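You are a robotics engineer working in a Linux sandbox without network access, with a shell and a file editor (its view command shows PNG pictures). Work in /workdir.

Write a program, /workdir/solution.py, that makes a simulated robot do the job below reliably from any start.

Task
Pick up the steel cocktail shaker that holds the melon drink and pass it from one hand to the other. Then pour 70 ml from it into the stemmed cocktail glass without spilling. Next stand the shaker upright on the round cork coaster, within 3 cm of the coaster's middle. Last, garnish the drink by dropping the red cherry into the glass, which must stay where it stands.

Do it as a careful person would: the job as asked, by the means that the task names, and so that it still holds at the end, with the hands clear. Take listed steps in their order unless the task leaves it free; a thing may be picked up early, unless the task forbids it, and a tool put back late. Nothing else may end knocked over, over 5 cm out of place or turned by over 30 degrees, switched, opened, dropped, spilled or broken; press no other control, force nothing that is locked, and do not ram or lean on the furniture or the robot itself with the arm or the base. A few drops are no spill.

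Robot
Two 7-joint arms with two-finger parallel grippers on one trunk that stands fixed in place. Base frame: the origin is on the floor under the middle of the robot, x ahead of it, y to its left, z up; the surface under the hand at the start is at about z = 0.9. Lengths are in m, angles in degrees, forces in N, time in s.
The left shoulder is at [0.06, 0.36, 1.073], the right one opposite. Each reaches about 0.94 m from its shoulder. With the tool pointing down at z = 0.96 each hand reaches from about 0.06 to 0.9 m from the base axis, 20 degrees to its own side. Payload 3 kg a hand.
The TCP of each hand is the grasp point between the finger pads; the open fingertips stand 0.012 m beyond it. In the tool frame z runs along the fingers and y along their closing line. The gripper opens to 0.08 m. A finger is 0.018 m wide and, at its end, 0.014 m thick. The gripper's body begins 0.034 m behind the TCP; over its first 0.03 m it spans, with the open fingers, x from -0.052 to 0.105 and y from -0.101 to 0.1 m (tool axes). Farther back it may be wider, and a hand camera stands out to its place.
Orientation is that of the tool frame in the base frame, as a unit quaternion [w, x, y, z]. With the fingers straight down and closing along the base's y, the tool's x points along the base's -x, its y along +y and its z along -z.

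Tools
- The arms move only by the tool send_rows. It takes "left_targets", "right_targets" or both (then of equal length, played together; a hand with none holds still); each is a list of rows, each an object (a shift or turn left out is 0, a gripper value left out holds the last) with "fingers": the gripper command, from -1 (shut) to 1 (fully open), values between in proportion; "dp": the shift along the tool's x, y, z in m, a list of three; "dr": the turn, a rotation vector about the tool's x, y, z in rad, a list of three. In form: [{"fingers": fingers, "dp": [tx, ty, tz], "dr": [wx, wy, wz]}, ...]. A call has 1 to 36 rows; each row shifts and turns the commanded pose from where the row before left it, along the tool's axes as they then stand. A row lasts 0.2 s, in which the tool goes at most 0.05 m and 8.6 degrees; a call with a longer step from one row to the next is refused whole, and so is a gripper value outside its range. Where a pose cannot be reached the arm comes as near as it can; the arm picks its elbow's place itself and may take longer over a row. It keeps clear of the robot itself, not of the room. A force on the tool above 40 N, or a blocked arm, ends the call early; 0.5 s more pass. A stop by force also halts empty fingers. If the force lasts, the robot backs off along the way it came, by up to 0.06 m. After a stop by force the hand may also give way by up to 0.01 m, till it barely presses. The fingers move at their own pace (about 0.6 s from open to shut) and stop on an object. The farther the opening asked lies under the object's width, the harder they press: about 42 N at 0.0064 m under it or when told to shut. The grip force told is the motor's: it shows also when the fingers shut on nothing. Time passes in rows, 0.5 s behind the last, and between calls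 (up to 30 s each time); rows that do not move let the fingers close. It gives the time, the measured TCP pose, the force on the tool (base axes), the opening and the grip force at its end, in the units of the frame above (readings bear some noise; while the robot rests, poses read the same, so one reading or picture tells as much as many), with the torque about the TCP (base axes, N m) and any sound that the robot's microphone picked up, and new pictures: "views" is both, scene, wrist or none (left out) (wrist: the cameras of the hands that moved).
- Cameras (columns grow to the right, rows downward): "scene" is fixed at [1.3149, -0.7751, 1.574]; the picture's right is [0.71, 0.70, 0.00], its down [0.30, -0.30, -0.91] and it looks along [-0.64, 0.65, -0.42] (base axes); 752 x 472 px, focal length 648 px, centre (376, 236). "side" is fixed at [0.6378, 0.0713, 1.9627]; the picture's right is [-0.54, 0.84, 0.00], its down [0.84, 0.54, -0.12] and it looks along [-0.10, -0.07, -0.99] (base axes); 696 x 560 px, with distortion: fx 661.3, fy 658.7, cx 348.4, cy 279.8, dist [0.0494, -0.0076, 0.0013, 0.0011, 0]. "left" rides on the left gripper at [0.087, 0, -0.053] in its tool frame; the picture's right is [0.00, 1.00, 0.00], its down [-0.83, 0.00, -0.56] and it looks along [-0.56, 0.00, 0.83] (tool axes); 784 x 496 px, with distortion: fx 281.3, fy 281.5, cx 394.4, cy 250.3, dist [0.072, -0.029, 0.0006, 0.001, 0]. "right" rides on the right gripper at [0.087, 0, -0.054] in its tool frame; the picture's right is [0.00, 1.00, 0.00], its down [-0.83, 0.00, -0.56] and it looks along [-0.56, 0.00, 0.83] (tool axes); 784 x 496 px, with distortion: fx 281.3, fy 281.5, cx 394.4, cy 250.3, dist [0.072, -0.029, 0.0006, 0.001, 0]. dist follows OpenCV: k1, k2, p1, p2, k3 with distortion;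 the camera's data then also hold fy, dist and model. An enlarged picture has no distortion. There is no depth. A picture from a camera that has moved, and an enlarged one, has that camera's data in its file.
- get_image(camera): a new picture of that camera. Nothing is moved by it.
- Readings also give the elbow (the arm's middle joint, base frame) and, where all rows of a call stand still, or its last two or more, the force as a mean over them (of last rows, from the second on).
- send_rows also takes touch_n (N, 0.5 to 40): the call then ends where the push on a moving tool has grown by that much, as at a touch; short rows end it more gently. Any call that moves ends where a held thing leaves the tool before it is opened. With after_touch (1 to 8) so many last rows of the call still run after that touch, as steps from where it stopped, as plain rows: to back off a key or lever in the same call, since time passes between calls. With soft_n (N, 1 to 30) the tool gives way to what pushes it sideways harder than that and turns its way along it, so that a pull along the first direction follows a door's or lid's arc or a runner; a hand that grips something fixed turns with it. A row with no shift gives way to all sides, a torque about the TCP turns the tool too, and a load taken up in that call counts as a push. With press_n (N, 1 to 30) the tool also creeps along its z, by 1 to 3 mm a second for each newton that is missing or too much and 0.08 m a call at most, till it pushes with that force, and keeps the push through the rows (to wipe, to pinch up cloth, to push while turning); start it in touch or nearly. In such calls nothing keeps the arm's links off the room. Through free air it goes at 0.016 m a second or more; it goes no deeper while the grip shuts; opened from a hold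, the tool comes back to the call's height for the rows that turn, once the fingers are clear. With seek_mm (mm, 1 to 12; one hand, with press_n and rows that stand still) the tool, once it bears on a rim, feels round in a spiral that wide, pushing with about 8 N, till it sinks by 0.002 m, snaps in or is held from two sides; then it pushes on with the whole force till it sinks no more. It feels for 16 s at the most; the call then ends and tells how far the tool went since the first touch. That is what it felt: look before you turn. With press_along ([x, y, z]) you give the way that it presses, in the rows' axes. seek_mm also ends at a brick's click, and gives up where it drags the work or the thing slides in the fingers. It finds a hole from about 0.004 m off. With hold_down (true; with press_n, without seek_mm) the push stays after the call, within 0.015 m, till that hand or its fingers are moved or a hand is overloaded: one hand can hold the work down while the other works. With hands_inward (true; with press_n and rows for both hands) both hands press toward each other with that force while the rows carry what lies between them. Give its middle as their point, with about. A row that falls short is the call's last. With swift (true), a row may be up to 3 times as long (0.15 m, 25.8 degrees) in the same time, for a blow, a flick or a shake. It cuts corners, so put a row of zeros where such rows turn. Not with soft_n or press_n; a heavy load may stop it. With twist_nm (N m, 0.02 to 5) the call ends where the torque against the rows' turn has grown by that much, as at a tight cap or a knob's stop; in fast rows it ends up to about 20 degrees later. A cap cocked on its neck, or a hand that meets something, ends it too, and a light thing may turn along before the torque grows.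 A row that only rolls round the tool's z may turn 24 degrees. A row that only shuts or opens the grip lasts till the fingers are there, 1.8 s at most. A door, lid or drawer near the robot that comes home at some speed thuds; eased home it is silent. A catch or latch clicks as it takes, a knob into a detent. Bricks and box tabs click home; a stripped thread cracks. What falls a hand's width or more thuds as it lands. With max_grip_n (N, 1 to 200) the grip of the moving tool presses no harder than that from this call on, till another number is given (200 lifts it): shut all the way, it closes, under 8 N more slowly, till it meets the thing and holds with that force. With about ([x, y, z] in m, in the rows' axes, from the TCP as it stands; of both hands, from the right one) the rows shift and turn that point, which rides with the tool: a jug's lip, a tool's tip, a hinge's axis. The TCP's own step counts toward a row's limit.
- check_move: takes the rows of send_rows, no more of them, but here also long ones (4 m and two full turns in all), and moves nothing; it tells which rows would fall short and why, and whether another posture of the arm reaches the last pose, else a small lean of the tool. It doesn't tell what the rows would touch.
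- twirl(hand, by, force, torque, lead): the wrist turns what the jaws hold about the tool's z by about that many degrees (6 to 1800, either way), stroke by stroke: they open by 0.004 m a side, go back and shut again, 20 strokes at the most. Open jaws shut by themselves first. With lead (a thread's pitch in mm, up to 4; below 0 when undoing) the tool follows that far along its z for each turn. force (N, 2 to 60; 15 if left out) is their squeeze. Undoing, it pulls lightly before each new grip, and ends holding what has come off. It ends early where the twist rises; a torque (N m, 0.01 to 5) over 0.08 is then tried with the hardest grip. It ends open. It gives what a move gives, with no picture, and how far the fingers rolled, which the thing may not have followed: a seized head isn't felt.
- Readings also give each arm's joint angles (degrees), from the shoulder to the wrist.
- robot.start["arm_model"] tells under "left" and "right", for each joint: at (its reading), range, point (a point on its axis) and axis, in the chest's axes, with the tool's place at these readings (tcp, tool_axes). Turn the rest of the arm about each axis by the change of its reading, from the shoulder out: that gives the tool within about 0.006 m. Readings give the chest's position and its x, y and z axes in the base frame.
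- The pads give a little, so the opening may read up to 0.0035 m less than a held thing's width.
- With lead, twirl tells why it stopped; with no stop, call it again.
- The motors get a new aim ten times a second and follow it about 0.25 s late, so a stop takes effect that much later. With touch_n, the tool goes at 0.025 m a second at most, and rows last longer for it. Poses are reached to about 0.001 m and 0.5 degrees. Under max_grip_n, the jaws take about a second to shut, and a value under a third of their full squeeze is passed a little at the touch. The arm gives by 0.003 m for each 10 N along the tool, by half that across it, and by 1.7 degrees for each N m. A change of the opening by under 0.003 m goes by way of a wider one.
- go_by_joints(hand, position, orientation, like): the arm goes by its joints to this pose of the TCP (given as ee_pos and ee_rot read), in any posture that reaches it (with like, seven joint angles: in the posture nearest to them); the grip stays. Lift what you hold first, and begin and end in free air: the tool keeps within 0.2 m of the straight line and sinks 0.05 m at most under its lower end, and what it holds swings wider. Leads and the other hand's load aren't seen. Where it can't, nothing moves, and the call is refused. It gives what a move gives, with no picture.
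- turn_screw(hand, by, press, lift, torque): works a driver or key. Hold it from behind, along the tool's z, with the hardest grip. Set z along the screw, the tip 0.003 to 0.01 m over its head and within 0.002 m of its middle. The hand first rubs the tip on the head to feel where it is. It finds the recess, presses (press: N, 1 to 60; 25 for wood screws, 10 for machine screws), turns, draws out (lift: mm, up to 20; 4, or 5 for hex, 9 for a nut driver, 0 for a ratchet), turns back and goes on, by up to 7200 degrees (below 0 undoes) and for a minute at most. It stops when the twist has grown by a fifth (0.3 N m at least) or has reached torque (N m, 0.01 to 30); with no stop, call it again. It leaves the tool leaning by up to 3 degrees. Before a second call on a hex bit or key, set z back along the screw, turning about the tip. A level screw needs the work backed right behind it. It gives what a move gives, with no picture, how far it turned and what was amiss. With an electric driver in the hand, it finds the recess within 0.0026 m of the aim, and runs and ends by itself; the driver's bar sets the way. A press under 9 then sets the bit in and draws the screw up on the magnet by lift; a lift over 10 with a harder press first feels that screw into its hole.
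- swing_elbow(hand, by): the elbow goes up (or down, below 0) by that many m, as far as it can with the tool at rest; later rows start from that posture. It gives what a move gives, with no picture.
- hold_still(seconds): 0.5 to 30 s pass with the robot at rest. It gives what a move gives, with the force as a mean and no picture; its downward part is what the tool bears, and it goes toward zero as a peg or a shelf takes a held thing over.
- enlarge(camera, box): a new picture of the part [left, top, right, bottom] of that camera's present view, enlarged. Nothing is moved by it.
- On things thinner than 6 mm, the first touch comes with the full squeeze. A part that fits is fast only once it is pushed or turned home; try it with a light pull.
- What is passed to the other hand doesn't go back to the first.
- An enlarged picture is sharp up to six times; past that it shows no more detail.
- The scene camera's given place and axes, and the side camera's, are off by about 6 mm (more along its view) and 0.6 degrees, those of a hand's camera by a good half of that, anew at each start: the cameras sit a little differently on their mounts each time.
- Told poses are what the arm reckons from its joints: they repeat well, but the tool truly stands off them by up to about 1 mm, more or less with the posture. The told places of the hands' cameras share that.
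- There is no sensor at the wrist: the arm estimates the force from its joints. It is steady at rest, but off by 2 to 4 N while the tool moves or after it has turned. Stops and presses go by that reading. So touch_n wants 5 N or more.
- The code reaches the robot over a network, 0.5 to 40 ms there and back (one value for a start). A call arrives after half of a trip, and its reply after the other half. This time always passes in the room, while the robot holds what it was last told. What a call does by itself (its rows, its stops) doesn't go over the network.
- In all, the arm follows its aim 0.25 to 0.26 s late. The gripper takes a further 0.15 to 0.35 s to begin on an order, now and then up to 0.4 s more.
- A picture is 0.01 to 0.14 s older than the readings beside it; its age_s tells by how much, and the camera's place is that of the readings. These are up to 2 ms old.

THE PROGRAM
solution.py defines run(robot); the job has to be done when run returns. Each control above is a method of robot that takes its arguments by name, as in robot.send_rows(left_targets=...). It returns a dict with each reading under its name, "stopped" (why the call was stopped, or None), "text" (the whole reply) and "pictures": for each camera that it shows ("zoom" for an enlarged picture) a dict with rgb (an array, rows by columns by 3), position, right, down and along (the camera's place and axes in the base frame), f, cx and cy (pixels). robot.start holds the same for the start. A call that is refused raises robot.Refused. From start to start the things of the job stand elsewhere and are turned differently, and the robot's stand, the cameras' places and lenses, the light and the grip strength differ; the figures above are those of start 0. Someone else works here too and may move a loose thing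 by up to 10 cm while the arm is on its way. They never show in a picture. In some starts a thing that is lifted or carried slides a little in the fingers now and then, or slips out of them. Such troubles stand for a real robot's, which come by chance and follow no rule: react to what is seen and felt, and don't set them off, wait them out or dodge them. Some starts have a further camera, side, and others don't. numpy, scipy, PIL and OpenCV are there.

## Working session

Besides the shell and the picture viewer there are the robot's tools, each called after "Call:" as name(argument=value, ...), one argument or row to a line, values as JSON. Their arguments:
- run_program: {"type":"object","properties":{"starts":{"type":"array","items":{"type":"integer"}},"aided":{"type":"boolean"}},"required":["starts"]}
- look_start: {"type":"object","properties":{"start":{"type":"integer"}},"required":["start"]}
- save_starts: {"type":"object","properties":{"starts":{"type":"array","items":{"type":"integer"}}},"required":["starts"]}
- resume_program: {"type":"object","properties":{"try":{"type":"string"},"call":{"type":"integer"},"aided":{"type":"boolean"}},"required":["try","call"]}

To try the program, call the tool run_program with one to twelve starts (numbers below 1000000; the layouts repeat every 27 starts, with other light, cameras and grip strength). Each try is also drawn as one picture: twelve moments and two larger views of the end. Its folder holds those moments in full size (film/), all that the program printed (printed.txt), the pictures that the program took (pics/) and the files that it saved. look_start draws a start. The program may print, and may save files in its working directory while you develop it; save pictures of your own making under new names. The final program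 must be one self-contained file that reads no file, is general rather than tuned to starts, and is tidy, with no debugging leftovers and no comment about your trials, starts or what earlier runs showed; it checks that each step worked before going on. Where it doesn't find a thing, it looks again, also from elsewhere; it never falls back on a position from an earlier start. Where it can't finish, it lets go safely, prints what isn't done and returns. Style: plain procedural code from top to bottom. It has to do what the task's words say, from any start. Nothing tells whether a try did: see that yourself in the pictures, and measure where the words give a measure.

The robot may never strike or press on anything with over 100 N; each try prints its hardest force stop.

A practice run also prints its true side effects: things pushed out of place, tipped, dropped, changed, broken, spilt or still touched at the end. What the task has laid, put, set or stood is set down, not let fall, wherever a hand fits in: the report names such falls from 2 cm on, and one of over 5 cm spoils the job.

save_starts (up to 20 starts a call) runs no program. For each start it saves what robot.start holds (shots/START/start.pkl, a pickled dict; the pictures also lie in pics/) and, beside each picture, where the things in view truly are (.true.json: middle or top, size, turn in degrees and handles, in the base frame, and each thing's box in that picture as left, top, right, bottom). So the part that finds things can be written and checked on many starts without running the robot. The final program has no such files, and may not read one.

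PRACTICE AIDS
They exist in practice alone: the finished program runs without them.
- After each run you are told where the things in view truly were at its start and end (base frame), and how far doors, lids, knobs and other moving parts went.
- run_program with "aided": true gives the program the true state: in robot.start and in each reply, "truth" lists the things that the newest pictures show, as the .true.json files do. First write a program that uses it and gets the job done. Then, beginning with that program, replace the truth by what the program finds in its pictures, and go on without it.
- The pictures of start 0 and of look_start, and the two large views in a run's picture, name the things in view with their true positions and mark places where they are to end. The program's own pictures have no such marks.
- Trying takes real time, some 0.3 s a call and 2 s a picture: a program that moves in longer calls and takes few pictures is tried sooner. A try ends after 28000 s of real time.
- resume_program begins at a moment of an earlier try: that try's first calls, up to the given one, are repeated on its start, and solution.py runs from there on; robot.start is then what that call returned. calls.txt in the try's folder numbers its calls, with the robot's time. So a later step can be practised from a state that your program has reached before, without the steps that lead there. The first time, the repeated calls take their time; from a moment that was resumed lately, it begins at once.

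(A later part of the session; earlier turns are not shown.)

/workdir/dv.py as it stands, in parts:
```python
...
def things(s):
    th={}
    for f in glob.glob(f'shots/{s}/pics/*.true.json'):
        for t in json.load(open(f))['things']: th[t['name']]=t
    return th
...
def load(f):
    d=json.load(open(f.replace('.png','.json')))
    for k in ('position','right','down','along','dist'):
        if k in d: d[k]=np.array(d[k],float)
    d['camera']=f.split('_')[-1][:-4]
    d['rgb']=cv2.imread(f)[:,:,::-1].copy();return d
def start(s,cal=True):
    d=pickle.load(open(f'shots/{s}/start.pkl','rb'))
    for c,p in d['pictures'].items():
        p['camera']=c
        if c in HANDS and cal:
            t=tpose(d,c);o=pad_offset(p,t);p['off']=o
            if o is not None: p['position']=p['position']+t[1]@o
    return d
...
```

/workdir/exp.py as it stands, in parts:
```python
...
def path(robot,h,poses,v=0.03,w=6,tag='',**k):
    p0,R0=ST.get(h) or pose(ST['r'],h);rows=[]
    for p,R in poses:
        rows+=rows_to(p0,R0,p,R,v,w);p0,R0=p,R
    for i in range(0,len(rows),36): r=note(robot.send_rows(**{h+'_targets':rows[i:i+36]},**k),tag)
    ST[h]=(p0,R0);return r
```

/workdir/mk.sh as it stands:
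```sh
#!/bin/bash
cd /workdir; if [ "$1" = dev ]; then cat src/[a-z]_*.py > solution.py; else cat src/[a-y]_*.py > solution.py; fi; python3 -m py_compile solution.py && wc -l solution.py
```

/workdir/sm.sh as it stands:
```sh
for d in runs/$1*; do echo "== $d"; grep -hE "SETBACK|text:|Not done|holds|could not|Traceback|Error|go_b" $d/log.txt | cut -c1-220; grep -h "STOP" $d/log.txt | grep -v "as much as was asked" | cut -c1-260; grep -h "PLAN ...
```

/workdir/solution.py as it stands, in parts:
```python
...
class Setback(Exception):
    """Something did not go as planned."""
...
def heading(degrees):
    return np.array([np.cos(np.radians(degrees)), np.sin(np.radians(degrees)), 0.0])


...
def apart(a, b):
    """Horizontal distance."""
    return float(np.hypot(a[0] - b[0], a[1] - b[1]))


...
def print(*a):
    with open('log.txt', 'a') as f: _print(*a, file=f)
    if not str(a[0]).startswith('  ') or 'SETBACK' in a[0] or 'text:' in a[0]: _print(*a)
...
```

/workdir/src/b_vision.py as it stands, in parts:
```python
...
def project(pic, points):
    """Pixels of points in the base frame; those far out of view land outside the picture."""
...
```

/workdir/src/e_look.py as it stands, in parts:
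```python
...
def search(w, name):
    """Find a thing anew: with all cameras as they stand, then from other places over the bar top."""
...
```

```bash
cd /workdir && ls runs/021_start201/film; ls runs/021_start201/pics | tail -14; cat mos.py; bash sm.sh 021 | grep -v "^0\.[0-9]/" | cut -c1-200
```

```text
00_0s.png
01_18s.png
02_30s.png
03_51s.png
04_69s.png
05_93s.png
06_109s.png
07_130s.png
08_148s.png
09_170s.png
10_190s.png
11_210s.png
152_left.json
152_left.png
154_left.json
154_left.png
161_left.json
161_left.png
167_scene.json
167_scene.png
168_right.json
168_right.png
169_left.json
169_left.png
170_side.json
170_side.png
import sys,cv2,numpy as np
out=sys.argv[1];cols=int(sys.argv[2]);w=int(sys.argv[3]);fs=sys.argv[4:]
ims=[]
for f in fs:
    im=cv2.imread(f);h=int(w*0.64);s=min(w/im.shape[1],h/im.shape[0])
    im=cv2.resize(im,None,fx=s,fy=s,interpolation=cv2.INTER_AREA if s<1 else cv2.INTER_CUBIC)
    c=np.zeros((h,w,3),np.uint8);c[:im.shape[0],:im.shape[1]]=im[:h,:w]
    cv2.putText(c,'/'.join(f.split('/')[-3:]).replace('/pics','')[-34:],(3,14),0,0.45,(0,0,255),1);ims.append(c)
while len(ims)%cols: ims.append(ims[0]*0)
cv2.imwrite(out,np.vstack([np.hstack(ims[i:i+cols]) for i in range(0,len(ims),cols)]))
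== runs/021_start200
The glass holds 70 ml.
== runs/021_start201
The glass holds 69 ml.
== runs/021_start202
The glass holds 71 ml.
== runs/021_start203
The glass holds 69 ml.
  PLAN left the cherry: 0.34 az -180 pitch 70
== runs/021_start204
The glass holds 69 ml.
== runs/021_start205
The glass holds 70 ml.
   #127 192s go_b l0 [0.513 0.187 1.33 ] [  19  -10    2   91    0   98 -180] F [3.4, 2.1, -3.0] w 0.0501 0.0  
== runs/021_start206
The glass holds 69 ml.
== runs/021_start207
The glass holds 69 ml.
== runs/021_start208
The glass holds 70 ml.
== runs/021_start209
The glass holds 70 ml.
== runs/021_start210
The glass holds 70 ml.
== runs/021_start211
The glass holds 69 ml.
  SPOT #3 glass ['left'] shift None [ 0.7111 -0.0699  1.04  ] 0.0 ERR None
```

View /workdir/runs/021_start201/film.png

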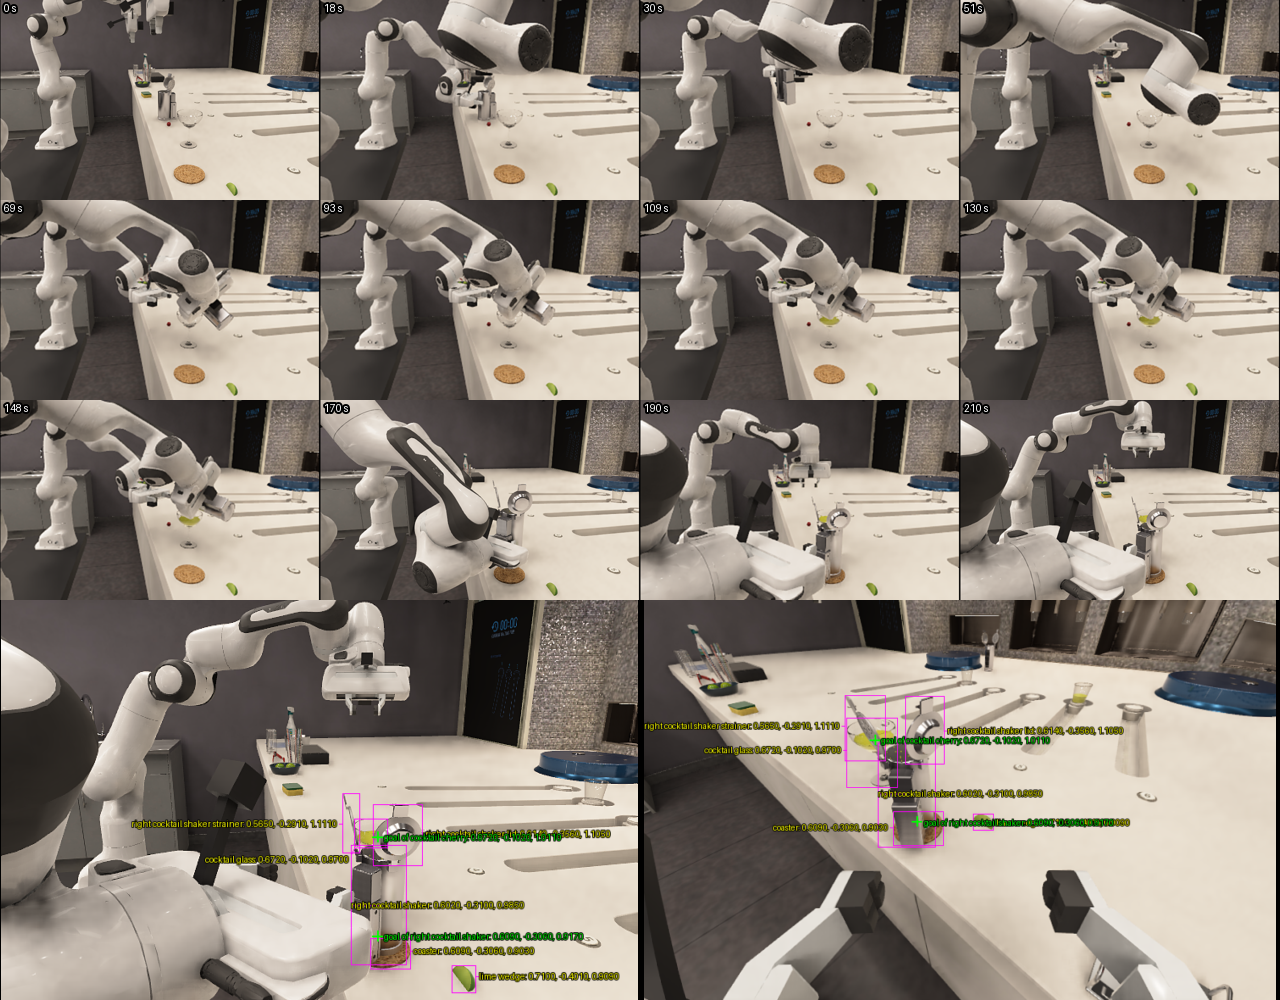

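```bash
cd /workdir && cat > endcrop.py <<'EOF'
exec(open('dv.py').read())
# usage: endcrop.py OUT run:x,y ...
rows=[]
for a in sys.argv[2:]:
    d,xy=a.split(':');g=np.array([*map(float,xy.split(',')),1.015])
    fs=sorted(glob.glob(f'runs/{d}/pics/*.png'),key=lambda f:int(os.path.basename(f).split('_')[0]))
    tiles=[]
    for f in fs[-5:]:
        pic=load(f);m=project(pic,g);h=pic['f']*0.07/np.linalg.norm(g-pic['position'])
        M=np.array([[80/h,0,80-m[0]*80/h],[0,80/h,80-m[1]*80/h]])
        t=cv2.warpAffine(pic['rgb'][:,:,::-1],M,(160,160),flags=cv2.INTER_CUBIC)
        cv2.putText(t,d.split('start')[1]+' '+os.path.basename(f)[:-4],(2,12),0,0.4,(255,0,0),1);tiles.append(t)
    rows.append(np.hstack(tiles))
if len(rows)>6:
    if len(rows)%2: rows.append(rows[0]*0)
    rows=[np.hstack(rows[i:i+2]) for i in range(0,len(rows),2)]
cv2.imwrite(sys.argv[1],np.vstack(rows))
EOF
python3 endcrop.py tmp/e.png 021_start201:0.672,-0.102 021_start202:0.79,0.214 021_start204:0.723,0.208 021_start205:0.715,0.078 021_start208:0.748,0.018 021_start200:0.586,-0.007
```

```text
(no output)
```

View /workdir/tmp/e.png

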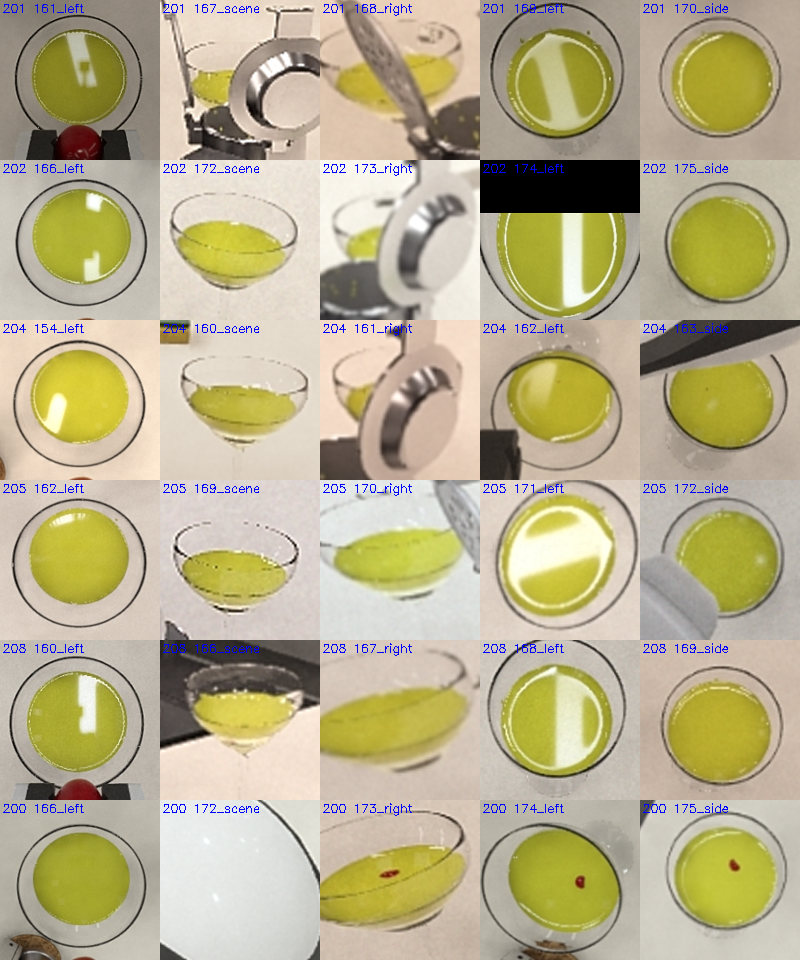

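```bash
cd /workdir && ./mk.sh && cp solution.py good_v1.py && ./mk.sh dev && cat >> solution.py <<'EOF'

# test: wrong beliefs, as if things had been moved
_survey = survey
def survey(w):
    _survey(w)
    rng = np.random.default_rng(int(w.robot.start["pictures"]["scene"]["rgb"].sum()) % 100000)
    names = ["shaker", "cherry", "coaster"] + (["glass"] if rng.random() < 0.4 else [])
    for name in names:
        if name in w.things:
            for _ in range(200):
                d = heading(rng.uniform(0, 360)) * rng.uniform(0.06, 0.1); p = w.things[name][0] + d
                if 0.5 < p[0] < 0.85 and all(apart(p, q[0]) > (0.09 if "cherry" in (n, name) else 0.14) for n, q in w.things.items() if n != name): break
            w.things[name] = (p, w.things[name][1]); print("TEST", name, d[:2].round(2))
EOF
```

```text
1486 solution.py
1572 solution.py
```

Call:
run_program(
  starts=[135,136,137,138,139,140,141,142],
  aided=true,
)

```text
start 135: the program ran to its end; ended at 239 s after 167 calls; force stops 0; side effects: none; picture: runs/022_start135/film.png
truly, at the start (base frame, m): right cocktail shaker middle [0.682, 0.238, 0.979], turned -90.0 degrees; cocktail glass middle [0.772, 0.073, 0.97], turned -81.0 degrees; coaster middle [0.638, -0.175, 0.903], turned 19.0 degrees; cocktail cherry middle [0.55, 0.15, 0.91], turned -37.0 degrees; right cocktail shaker lid middle [0.703, 0.282, 1.099], turned to 102.1 degrees (shut 0.0, open 104.0); right cocktail shaker strainer middle [0.697, 0.201, 1.105], turned to 102.0 degrees (shut 0.0, open 104.0)
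truly, at the end (base frame, m): right cocktail shaker middle [0.631, -0.176, 0.985], turned 130.0 degrees; cocktail glass middle [0.772, 0.073, 0.97], turned -81.0 degrees; coaster middle [0.639, -0.175, 0.903], turned 19.0 degrees; cocktail cherry middle [0.761, 0.074, 1.003], turned 1.0 degrees; right cocktail shaker lid middle [0.643, -0.222, 1.105], turned to 99.6 degrees (shut 0.0, open 104.0); right cocktail shaker strainer middle [0.595, -0.157, 1.111], turned to 102.8 degrees (shut 0.0, open 104.0); lane drive switch middle [0.613, -0.65, 0.915], turned to 90.0 degrees (shut 0.0, open 90.0); third lane button middle [0.92, 0.289, 0.9], slid to -0.0 (shut 0.0, open 0.003); lime wedge middle [0.761, -0.3, 0.909], turned -90.0 degrees; fourth lane button middle [0.926, -0.004, 0.9], slid to -0.0 (shut 0.0, open 0.003)
truly, parts that move: right cocktail shaker lid turns from 0 (shut) to 104 (open) degrees: 102.1 at the start, 99.3 to 102.8 on the way, 99.6 at the end; right cocktail shaker strainer turns from 0 (shut) to 104 (open) degrees: 102 at the start, 102 to 102.8 on the way, 102.8 at the end; third lane button slides from 0 (shut) to 3 (open) mm: -0 at the start, -0 to -0 on the way, -0 at the end; fourth lane button slides from 0 (shut) to 3 (open) mm: -0 at the start, -0 to -0 on the way, -0 at the end; fifth lane button slides from 0 (shut) to 3 (open) mm: -0 at the start, -0 to -0 on the way, -0 at the end; second lane button slides from 0 (shut) to 3 (open) mm: -0 at the start, -0 to -0 on the way, -0 at the end; lane drive switch turns from 0 (shut) to 90 (open) degrees: 90 at the start, 90 to 90 on the way, 90 at the end
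TEST shaker [0.02 0.07]
TEST cherry [0.01 0.08]
TEST coaster [-0.07  0.03]
TEST glass [0.05 0.06]
The glass holds 70 ml.

start 136: the program ran to its end; ended at 236 s after 164 calls; force stops 0; side effects: none; picture: runs/022_start136/film.png
truly, at the start (base frame, m): right cocktail shaker middle [0.749, 0.199, 0.979], turned -90.0 degrees; cocktail glass middle [0.763, -0.106, 0.97], turned 139.0 degrees; coaster middle [0.582, -0.23, 0.903], turned -128.0 degrees; cocktail cherry middle [0.648, -0.047, 0.91], turned -3.0 degrees; right cocktail shaker strainer middle [0.764, 0.162, 1.105], turned to 102.0 degrees (shut 0.0, open 104.0); right cocktail shaker lid middle [0.77, 0.243, 1.099], turned to 102.1 degrees (shut 0.0, open 104.0)
truly, at the end (base frame, m): right cocktail shaker middle [0.578, -0.236, 0.985], turned 140.0 degrees; cocktail glass middle [0.763, -0.106, 0.97], turned 139.0 degrees; coaster middle [0.583, -0.23, 0.903], turned -128.0 degrees; right cocktail shaker lid middle [0.598, -0.279, 1.105], turned to 99.3 degrees (shut 0.0, open 104.0); right cocktail shaker strainer middle [0.539, -0.225, 1.111], turned to 102.7 degrees (shut 0.0, open 104.0); lime wedge middle [0.71, -0.433, 0.909], turned -90.0 degrees; lane drive switch middle [0.613, -0.75, 0.915], turned to 90.0 degrees (shut 0.0, open 90.0)
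truly, parts that move: right cocktail shaker strainer turns from 0 (shut) to 104 (open) degrees: 102 at the start, 102 to 102.7 on the way, 102.7 at the end; right cocktail shaker lid turns from 0 (shut) to 104 (open) degrees: 102.1 at the start, 99 to 102.6 on the way, 99.3 at the end; third lane button slides from 0 (shut) to 3 (open) mm: -0 at the start, -0 to -0 on the way, -0 at the end; second lane button slides from 0 (shut) to 3 (open) mm: -0 at the start, -0 to -0 on the way, -0 at the end; fourth lane button slides from 0 (shut) to 3 (open) mm: -0 at the start, -0 to -0 on the way, -0 at the end; fifth lane button slides from 0 (shut) to 3 (open) mm: -0 at the start, -0 to -0 on the way, -0 at the end; lane drive switch turns from 0 (shut) to 90 (open) degrees: 90 at the start, 90 to 90 on the way, 90 at the end
TEST shaker [0.01 0.06]
TEST cherry [-0.01 -0.06]
TEST coaster [ 0.02 -0.09]
The glass holds 70 ml.

start 137: the program ran to its end; ended at 225 s after 158 calls; force stops 0; side effects: none; picture: runs/022_start137/film.png
truly, at the start (base frame, m): right cocktail shaker middle [0.652, 0.413, 0.979], turned -90.0 degrees; cocktail glass middle [0.84, 0.114, 0.97], turned -100.0 degrees; coaster middle [0.853, -0.189, 0.903], turned -112.0 degrees; cocktail cherry middle [0.763, 0.317, 0.91], turned 48.0 degrees; right cocktail shaker strainer middle [0.667, 0.376, 1.105], turned to 102.0 degrees (shut 0.0, open 104.0); right cocktail shaker lid middle [0.673, 0.457, 1.099], turned to 102.1 degrees (shut 0.0, open 104.0)
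truly, at the end (base frame, m): right cocktail shaker middle [0.843, -0.191, 0.985], turned 121.0 degrees; cocktail glass middle [0.84, 0.114, 0.97], turned -100.0 degrees; coaster middle [0.853, -0.189, 0.903], turned -111.0 degrees; cocktail cherry middle [0.841, 0.111, 1.004], turned 51.0 degrees; right cocktail shaker lid middle [0.847, -0.239, 1.105], turned to 100.3 degrees (shut 0.0, open 104.0); third lane button middle [0.97, 0.289, 0.9], slid to -0.0 (shut 0.0, open 0.003); right cocktail shaker strainer middle [0.81, -0.167, 1.111], turned to 102.6 degrees (shut 0.0, open 104.0); lime wedge middle [0.76, -0.263, 0.909], turned -90.0 degrees; fourth lane button middle [0.976, -0.004, 0.9], slid to -0.0 (shut 0.0, open 0.003); second lane button middle [0.992, 0.584, 0.9], slid to -0.0 (shut 0.0, open 0.003); fifth lane button middle [1.009, -0.296, 0.9], slid to -0.0 (shut 0.0, open 0.003)
truly, parts that move: right cocktail shaker strainer turns from 0 (shut) to 104 (open) degrees: 102 at the start, 102 to 102.6 on the way, 102.6 at the end; right cocktail shaker lid turns from 0 (shut) to 104 (open) degrees: 102.1 at the start, 99.9 to 102.7 on the way, 100.3 at the end; third lane button slides from 0 (shut) to 3 (open) mm: -0 at the start, -0 to -0 on the way, -0 at the end; second lane button slides from 0 (shut) to 3 (open) mm: -0 at the start, -0 to -0 on the way, -0 at the end; fourth lane button slides from 0 (shut) to 3 (open) mm: -0 at the start, -0 to -0 on the way, -0 at the end; fifth lane button slides from 0 (shut) to 3 (open) mm: -0 at the start, -0 to -0 on the way, -0 at the end; lane drive switch turns from 0 (shut) to 90 (open) degrees: 90 at the start, 90 to 90 on the way, 90 at the end
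TEST shaker [0.04 0.09]
TEST cherry [ 0.06 -0.03]
TEST coaster [-0.05 -0.04]
The glass holds 69 ml.

start 138: the program ran to its end; ended at 231 s after 155 calls; force stops 0; side effects: none; picture: runs/022_start138/film.png
truly, at the start (base frame, m): right cocktail shaker middle [0.531, 0.358, 0.979], turned -90.0 degrees; cocktail glass middle [0.67, -0.003, 0.97], turned -37.0 degrees; coaster middle [0.694, -0.377, 0.903], turned 116.0 degrees; cocktail cherry middle [0.531, 0.033, 0.91], turned -47.0 degrees; right cocktail shaker strainer middle [0.546, 0.321, 1.105], turned to 102.0 degrees (shut 0.0, open 104.0); right cocktail shaker lid middle [0.552, 0.402, 1.099], turned to 102.1 degrees (shut 0.0, open 104.0)
truly, at the end (base frame, m): right cocktail shaker middle [0.684, -0.377, 0.985], turned 110.0 degrees; cocktail glass middle [0.67, -0.003, 0.97], turned -37.0 degrees; coaster middle [0.695, -0.377, 0.903], turned 116.0 degrees; right cocktail shaker lid middle [0.68, -0.425, 1.105], turned to 100.4 degrees (shut 0.0, open 104.0); right cocktail shaker strainer middle [0.656, -0.347, 1.111], turned to 102.5 degrees (shut 0.0, open 104.0); lane drive switch middle [0.562, -0.7, 0.915], turned to 90.0 degrees (shut 0.0, open 90.0); lime wedge middle [0.591, -0.35, 0.909], turned -90.0 degrees; third lane button middle [0.87, 0.239, 0.9], slid to -0.0 (shut 0.0, open 0.003); fourth lane button middle [0.876, -0.054, 0.9], slid to -0.0 (shut 0.0, open 0.003); bar spoon middle [0.502, -0.9, 0.904], turned -90.0 degrees
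truly, parts that move: right cocktail shaker strainer turns from 0 (shut) to 104 (open) degrees: 102 at the start, 102 to 102.5 on the way, 102.5 at the end; right cocktail shaker lid turns from 0 (shut) to 104 (open) degrees: 102.1 at the start, 100 to 102.8 on the way, 100.4 at the end; third lane button slides from 0 (shut) to 3 (open) mm: -0 at the start, -0 to -0 on the way, -0 at the end; second lane button slides from 0 (shut) to 3 (open) mm: -0 at the start, -0 to -0 on the way, -0 at the end; fourth lane button slides from 0 (shut) to 3 (open) mm: -0 at the start, -0 to -0 on the way, -0 at the end; fifth lane button slides from 0 (shut) to 3 (open) mm: -0 at the start, -0 to -0 on the way, -0 at the end; lane drive switch turns from 0 (shut) to 90 (open) degrees: 90 at the start, 90 to 90 on the way, 90 at the end; sixth lane button slides from 0 (shut) to 3 (open) mm: -0 at the start, -0 to -0 on the way, -0 at the end
TEST shaker [0.01 0.08]
TEST cherry [-0.02 -0.08]
TEST coaster [-0.04 -0.07]
The glass holds 71 ml.

start 139: the program ran to its end; ended at 251 s after 163 calls; force stops 0; side effects: none; picture: runs/022_start139/film.png
truly, at the start (base frame, m): right cocktail shaker middle [0.712, 0.21, 0.979], turned -90.0 degrees; cocktail glass middle [0.841, 0.056, 0.97], turned 24.0 degrees; coaster middle [0.684, -0.051, 0.903], turned 98.0 degrees; cocktail cherry middle [0.728, 0.086, 0.91], turned 60.0 degrees; right cocktail shaker lid middle [0.733, 0.254, 1.099], turned to 102.1 degrees (shut 0.0, open 104.0); right cocktail shaker strainer middle [0.727, 0.173, 1.105], turned to 102.0 degrees (shut 0.0, open 104.0)
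truly, at the end (base frame, m): right cocktail shaker middle [0.681, -0.056, 0.985], turned 140.0 degrees; cocktail glass middle [0.841, 0.056, 0.97], turned 24.0 degrees; coaster middle [0.684, -0.051, 0.903], turned 98.0 degrees; cocktail cherry middle [0.838, 0.045, 1.003], turned -112.0 degrees; right cocktail shaker lid middle [0.701, -0.1, 1.105], turned to 100.0 degrees (shut 0.0, open 104.0); right cocktail shaker strainer middle [0.642, -0.045, 1.111], turned to 102.7 degrees (shut 0.0, open 104.0); lime wedge middle [0.76, -0.26, 0.909], turned -90.0 degrees; lane drive switch middle [0.663, -0.7, 0.915], turned to 90.0 degrees (shut 0.0, open 90.0)
truly, parts that move: right cocktail shaker lid turns from 0 (shut) to 104 (open) degrees: 102.1 at the start, 99.6 to 102.9 on the way, 100 at the end; right cocktail shaker strainer turns from 0 (shut) to 104 (open) degrees: 102 at the start, 101.9 to 102.7 on the way, 102.7 at the end; third lane button slides from 0 (shut) to 3 (open) mm: -0 at the start, -0 to -0 on the way, -0 at the end; fourth lane button slides from 0 (shut) to 3 (open) mm: -0 at the start, -0 to -0 on the way, -0 at the end; fifth lane button slides from 0 (shut) to 3 (open) mm: -0 at the start, -0 to -0 on the way, -0 at the end; second lane button slides from 0 (shut) to 3 (open) mm: -0 at the start, -0 to -0 on the way, -0 at the end; lane drive switch turns from 0 (shut) to 90 (open) degrees: 90 at the start, 90 to 90 on the way, 90 at the end
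TEST shaker [-0.06 -0.04]
TEST cherry [0.06 0.04]
TEST coaster [-0.01 -0.1 ]
The glass holds 69 ml.

start 140: the program ran to its end; ended at 234 s after 162 calls; force stops 0; side effects: none; picture: runs/022_start140/film.png
truly, at the start (base frame, m): right cocktail shaker middle [0.548, 0.464, 0.979], turned -90.0 degrees; cocktail glass middle [0.7, 0.155, 0.97], turned -103.0 degrees; coaster middle [0.616, -0.132, 0.903], turned 177.0 degrees; cocktail cherry middle [0.563, 0.299, 0.91], turned -73.0 degrees; right cocktail shaker strainer middle [0.563, 0.427, 1.105], turned to 102.0 degrees (shut 0.0, open 104.0); right cocktail shaker lid middle [0.569, 0.508, 1.099], turned to 102.1 degrees (shut 0.0, open 104.0)
truly, at the end (base frame, m): right cocktail shaker middle [0.607, -0.135, 0.985], turned 130.0 degrees; cocktail glass middle [0.7, 0.155, 0.97], turned -103.0 degrees; coaster middle [0.617, -0.132, 0.903], turned 177.0 degrees; right cocktail shaker lid middle [0.619, -0.181, 1.105], turned to 99.4 degrees (shut 0.0, open 104.0); right cocktail shaker strainer middle [0.571, -0.116, 1.111], turned to 103.0 degrees (shut 0.0, open 104.0); lime wedge middle [0.66, -0.227, 0.909], turned -90.0 degrees; third lane button middle [0.87, 0.289, 0.9], slid to -0.0 (shut 0.0, open 0.003); fourth lane button middle [0.876, -0.004, 0.9], slid to -0.0 (shut 0.0, open 0.003)
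truly, parts that move: right cocktail shaker strainer turns from 0 (shut) to 104 (open) degrees: 102 at the start, 102 to 103 on the way, 103 at the end; right cocktail shaker lid turns from 0 (shut) to 104 (open) degrees: 102.1 at the start, 99.1 to 102.8 on the way, 99.4 at the end; second lane button slides from 0 (shut) to 3 (open) mm: -0 at the start, -0 to -0 on the way, -0 at the end; third lane button slides from 0 (shut) to 3 (open) mm: -0 at the start, -0 to -0 on the way, -0 at the end; fourth lane button slides from 0 (shut) to 3 (open) mm: -0 at the start, -0 to -0 on the way, -0 at the end; fifth lane button slides from 0 (shut) to 3 (open) mm: -0 at the start, -0 to -0 on the way, -0 at the end; lane drive switch turns from 0 (shut) to 90 (open) degrees: 90 at the start, 90 to 90 on the way, 90 at the end
TEST shaker [0.06 0.06]
TEST cherry [ 0.09 -0.  ]
TEST coaster [-0.06 -0.07]
The glass holds 71 ml.

start 141: the program ran to its end; ended at 228 s after 157 calls; force stops 0; side effects: none; picture: runs/022_start141/film.png
truly, at the start (base frame, m): right cocktail shaker middle [0.694, 0.336, 0.979], turned -90.0 degrees; cocktail glass middle [0.821, 0.101, 0.97], turned -17.0 degrees; coaster middle [0.805, -0.152, 0.903], turned 151.0 degrees; cocktail cherry middle [0.706, 0.156, 0.91], turned 73.0 degrees; right cocktail shaker strainer middle [0.709, 0.299, 1.105], turned to 102.0 degrees (shut 0.0, open 104.0); right cocktail shaker lid middle [0.715, 0.38, 1.099], turned to 102.1 degrees (shut 0.0, open 104.0)
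truly, at the end (base frame, m): right cocktail shaker middle [0.797, -0.155, 0.985], turned 130.0 degrees; cocktail glass middle [0.821, 0.101, 0.97], turned -17.0 degrees; coaster middle [0.806, -0.151, 0.903], turned 151.0 degrees; cocktail cherry middle [0.831, 0.1, 1.003], turned 157.0 degrees; right cocktail shaker lid middle [0.809, -0.201, 1.105], turned to 100.2 degrees (shut 0.0, open 104.0); right cocktail shaker strainer middle [0.76, -0.136, 1.111], turned to 102.9 degrees (shut 0.0, open 104.0); lime wedge middle [0.844, -0.35, 0.909], turned -90.0 degrees; third lane button middle [0.97, 0.239, 0.9], slid to -0.0 (shut 0.0, open 0.003); second lane button middle [0.992, 0.534, 0.9], slid to -0.0 (shut 0.0, open 0.003)
truly, parts that move: right cocktail shaker strainer turns from 0 (shut) to 104 (open) degrees: 102 at the start, 102 to 102.9 on the way, 102.9 at the end; right cocktail shaker lid turns from 0 (shut) to 104 (open) degrees: 102.1 at the start, 99.8 to 102.9 on the way, 100.2 at the end; third lane button slides from 0 (shut) to 3 (open) mm: -0 at the start, -0 to -0 on the way, -0 at the end; second lane button slides from 0 (shut) to 3 (open) mm: -0 at the start, -0 to -0 on the way, -0 at the end; fourth lane button slides from 0 (shut) to 3 (open) mm: -0 at the start, -0 to -0 on the way, -0 at the end; fifth lane button slides from 0 (shut) to 3 (open) mm: -0 at the start, -0 to -0 on the way, -0 at the end; lane drive switch turns from 0 (shut) to 90 (open) degrees: 90 at the start, 90 to 90 on the way, 90 at the end
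TEST shaker [-0.    0.07]
TEST cherry [-0.06  0.04]
TEST coaster [-0.07 -0.05]
The glass holds 69 ml.

start 142: the program ran to its end; ended at 222 s after 152 calls; force stops 0; side effects: none; picture: runs/022_start142/film.png
truly, at the start (base frame, m): right cocktail shaker middle [0.639, 0.27, 0.979], turned -90.0 degrees; cocktail glass middle [0.698, -0.025, 0.97], turned -171.0 degrees; coaster middle [0.633, -0.163, 0.903], turned 98.0 degrees; cocktail cherry middle [0.598, 0.07, 0.91], turned 136.0 degrees; right cocktail shaker strainer middle [0.654, 0.233, 1.105], turned to 102.0 degrees (shut 0.0, open 104.0); right cocktail shaker lid middle [0.66, 0.314, 1.099], turned to 102.1 degrees (shut 0.0, open 104.0); lime wedge middle [0.662, -0.3, 0.909], turned -90.0 degrees
truly, at the end (base frame, m): right cocktail shaker middle [0.627, -0.167, 0.985], turned 130.0 degrees; cocktail glass middle [0.698, -0.025, 0.97], turned -171.0 degrees; coaster middle [0.636, -0.161, 0.903], turned 98.0 degrees; right cocktail shaker lid middle [0.639, -0.214, 1.105], turned to 100.5 degrees (shut 0.0, open 104.0); right cocktail shaker strainer middle [0.59, -0.149, 1.111], turned to 102.7 degrees (shut 0.0, open 104.0); lime wedge middle [0.662, -0.3, 0.909], turned -90.0 degrees; fourth lane button middle [0.926, -0.004, 0.9], slid to -0.0 (shut 0.0, open 0.003); third lane button middle [0.92, 0.289, 0.9], slid to -0.0 (shut 0.0, open 0.003)
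truly, parts that move: right cocktail shaker strainer turns from 0 (shut) to 104 (open) degrees: 102 at the start, 101.9 to 102.7 on the way, 102.7 at the end; right cocktail shaker lid turns from 0 (shut) to 104 (open) degrees: 102.1 at the start, 99.9 to 102.9 on the way, 100.5 at the end; third lane button slides from 0 (shut) to 3 (open) mm: -0 at the start, -0 to -0 on the way, -0 at the end; fourth lane button slides from 0 (shut) to 3 (open) mm: -0 at the start, -0 to -0 on the way, -0 at the end; fifth lane button slides from 0 (shut) to 3 (open) mm: -0 at the start, -0 to -0 on the way, -0 at the end; lane drive switch turns from 0 (shut) to 90 (open) degrees: 90 at the start, 90 to 90 on the way, 90 at the end
TEST shaker [0.06 0.  ]
TEST cherry [-0.07 -0.03]
TEST coaster [-0.09 -0.03]
The glass holds 69 ml.
```

```bash
cd /workdir && for d in runs/0[12]*; do [ -f $d/pics/000_side.png ] || echo "no side: $d"; done; for d in shots/*; do ls $d/pics | grep -q side || echo "no side $d"; done | head; grep -n -A22 "PLAN right set the shaker" runs/022_start142/log.txt | tail -22 | cut -c1-260; bash sm.sh 022 | grep -E "==|SETB|PLAN|STOP|text" | cut -c1-200
```

```text
no side: runs/014_start7
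no side: runs/015_start7
no side: runs/017_start24
no side: runs/020_start108
127-   #113 172s send r15 [ 0.607 -0.187  1.034] [  7  -1   4 142 142  50  23] F [-1.5, -0.5, -3.5] w 0.0422 25.3  
128-   #114 175s send l10 [ 0.548 -0.01   1.023] [ 21   6  11 134 140  45  24] F [-3.3, 3.2, -2.4] w 0.0799 0.0  
129-  PLAN left a place to look from: 1.00 az -60 pitch 11
130-  SPOT #117 coaster ['scene', 'left', 'side'] shift 0.0021 [ 0.6347 -0.1613  0.906 ] 0.0 ERR [1.7 1.7]
131-  HOLD #119 ['left', 'right'] sup 0.56 tcp [ 0.0457 -0.0013  0.0759] pitch 6.0 mid [ 0.6298 -0.1681  1.0363] tilt 1.0 yaw -230.1 {'centre': [0.629, -0.168, 1.031], 'yaw': 130.0, 'tilt': 5, 'foot_top_z': [0.948, 1.114]}
132-   #120 178s send r3 [ 0.605 -0.185  1.012] [  6   2   4 143 143  54  20] F [-2.3, 0.8, -3.4] w 0.0422 24.9  
133-   #121 179s send r5 [ 0.605 -0.185  0.989] [  6   6   4 143 144  58  18] F [-0.1, -0.1, -3.9] w 0.0422 24.5  
134-   #122 181s send r16 [ 0.605 -0.186  0.988] [  6   6   4 143 144  58  17] F [1.0, 0.7, -5.3] w 0.0422 24.7 STOP stopped in row 6 (right hand): the force on the tool changed by as much as was asked; the commanded pose now lies on the row's line, as far alo
135-   #123 182s send r1 [ 0.605 -0.186  0.988] [  6   6   4 143 144  58  17] F [1.3, 0.5, -0.9] w 0.0699 0.0  
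136-   #124 184s send r6 [ 0.548 -0.234  0.996] [  3  -4   1 155 138  62  19] F [0.9, 1.2, -0.8] w 0.0699 0.0  
137-  RING left (array([ 0.638, -0.16 ,  0.906]), 0.4352489113807678)
138-  RING right (array([ 0.6353, -0.1633,  0.906 ]), 0.40504178404808044)
139-   #127 187s send l8 [0.498 0.195 1.192] [ 11 -33  -3 151  98  51  61] F [-3.1, 3.1, -1.8] w 0.0799 0.1  
140-   #128 189s send r8 [ 0.472 -0.417  1.156] [-13 -36 -16 160  92  62  54] F [-0.2, 0.1, -0.4] w 0.0699 0.1  
141-   #129 190s send l1 [0.498 0.194 1.192] [ 11 -33  -3 151  98  51  61] F [-4.3, 3.6, -0.6] w 0.05 0.0  
142-   #130 194s send l16 [0.526 0.032 1.115] [ 11   2  25 110  -1  68  96] F [-2.8, -0.3, 0.3] w 0.05 0.0  
143-  PLAN left the cherry: 0.98 az -120 pitch 90
144-  SPOT #131 cherry ['left'] shift 0.0823 [0.6001 0.066  0.91  ] 0.0 ERR [ 2.1 -4. ]
145-   #132 197s send l8 [0.526 0.153 1.364] [  5  -2  18  77   1 105  83] F [-1.2, -0.6, -0.5] w 0.05 0.1  
146-   #133 198s send l1 [0.526 0.152 1.364] [  5  -2  18  77   1 105  83] F [-1.2, -0.5, 0.1] w 0.05 0.1  
147-   #134 201s send l14 [0.6   0.066 1.115] [ 9 11 22 98 -4 72 11] F [1.9, 0.1, 0.8] w 0.05 0.0  
148-  PLAN left the cherry: 1.00 az 160 pitch 90
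== runs/022_start135
== runs/022_start136
== runs/022_start137
== runs/022_start138
== runs/022_start139
  PLAN left the cherry: 0.20 az 100 pitch 70
== runs/022_start140
== runs/022_start141
== runs/022_start142
```

```bash
cd /workdir && python3 - <<'EOF'
import glob,re,numpy as np
for f in sorted(glob.glob('runs/022*/log.txt')+glob.glob('runs/019*/printed.txt')):
    out=[]
    for l in open(f):
        if l.startswith("  HOLD") and "right" in l and "'tilt'" in l:
            sup=re.search(r"sup (\S+)",l)[1]; p=re.search(r"pitch (\S+)",l)[1]
            mid=np.array(re.search(r"mid \[([^\]]*)\]",l)[1].split(),float); c=np.array(eval(re.search(r"'centre': (\[[^\]]*\])",l)[1]))
            tt=float(re.search(r"tilt (\S+) yaw",l)[1]); tr=int(re.search(r"'tilt': (\d+)",l)[1])
            out.append((l.split()[1],sup,p,round(np.linalg.norm(mid-c)*1000),round(tt-tr)))
    print(f[5:17],'max err mm',max(o[3] for o in out),'tilt',max(abs(o[4]) for o in out), *([o for o in out] if '142' in f else [out[-1]]))
EOF
```

```text
019_start108 max err mm 3 tilt 1 ('#113', '0.62', '5.9', 2, -1)
019_start109 max err mm 2 tilt 1 ('#119', '0.47', '4.5', 2, 0)
019_start110 max err mm 2 tilt 1 ('#122', '0.54', '-1.3', 2, -1)
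019_start113 max err mm 3 tilt 1 ('#111', '0.59', '5.0', 2, -1)
019_start114 max err mm 4 tilt 2 ('#132', '0.54', '-1.2', 3, 0)
019_start116 max err mm 2 tilt 1 ('#113', '0.45', '4.6', 2, 0)
019_start117 max err mm 2 tilt 1 ('#113', '0.66', '5.7', 1, -1)
019_start118 max err mm 2 tilt 1 ('#108', '0.53', '4.8', 1, -1)
019_start119 max err mm 4 tilt 1 ('#113', '0.51', '-1.6', 2, 1)
019_start121 max err mm 2 tilt 1 ('#113', '0.60', '5.1', 1, -1)
019_start123 max err mm 4 tilt 1 ('#127', '0.51', '4.1', 4, 1)
019_start125 max err mm 2 tilt 1 ('#113', '0.58', '5.9', 2, -1)
022_start135 max err mm 2 tilt 2 ('#134', '0.60', '4.9', 2, 0)
022_start136 max err mm 2 tilt 2 ('#131', '0.51', '4.7', 1, 0)
022_start137 max err mm 3 tilt 1 ('#125', '0.53', '5.0', 2, -1)
022_start138 max err mm 2 tilt 1 ('#122', '0.51', '5.2', 2, 0)
022_start139 max err mm 3 tilt 1 ('#130', '0.62', '5.1', 2, -1)
022_start140 max err mm 2 tilt 2 ('#129', '0.64', '5.9', 1, -1)
022_start141 max err mm 2 tilt 2 ('#124', '0.54', '5.7', 1, -1)
022_start142 max err mm 5 tilt 4 ('#22', '0.68', '-5.0', 1, 0) ('#28', '0.54', '6.4', 1, 0) ('#35', '0.53', '6.3', 1, -1) ('#37', '0.69', '6.4', 1, 0) ('#40', '0.69', '6.4', 1, 0) ('#43', '0.69', '6.4', 1, -1) ('#46', '0.69', '6.4', 1, 0) ('#49', '0.69', '6.5', 1, -1) ('#52', '0.69', '6.5', 1, -1) ('#55', '0.69', '6.4', 1, 0) ('#58', '0.70', '6.5', 1, 0) ('#61', '0.71', '6.3', 1, 0) ('#64', '0.70', '6.4', 1, 0) ('#67', '0.68', '6.4', 1, 0) ('#70', '0.70', '6.4', 1, -1) ('#75', '0.69', '6.5', 1, 0) ('#80', '0.68', '6.5', 0, 0) ('#85', '0.69', '6.4', 0, 0) ('#90', '0.69', '6.4', 0, 0) ('#95', '0.69', '6.4', 1, -1) ('#105', '0.52', '6.1', 2, -1) ('#112', '0.60', '7.2', 2, 0) ('#119', '0.56', '6.0', 5, -4)
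```

```bash
cd /workdir && ./mk.sh dev && cat >> solution.py <<'EOF'

# test: no side camera; forced failures on three layouts
_run2 = run
def run(robot):
    global take_by_block, settled_drink, ways_to_glass, drop_cherry
    robot.start["pictures"].pop("side", None)
    g = [t for t in robot.start["truth"] if t["name"] == "cocktail glass"]
    g = g and tuple(np.round(g[0]["centre"][:2], 3))
    def fail(*a, **k): raise Setback("forced")
    if g == (0.772, 0.073): take_by_block = fail; print("TEST fail pass")
    if g == (0.763, -0.106): settled_drink = fail; print("TEST fail pour")
    if g == (0.84, 0.114): drop_cherry = fail; print("TEST fail drop")
    _run2(robot)
EOF
```

```text
1572 solution.py
```

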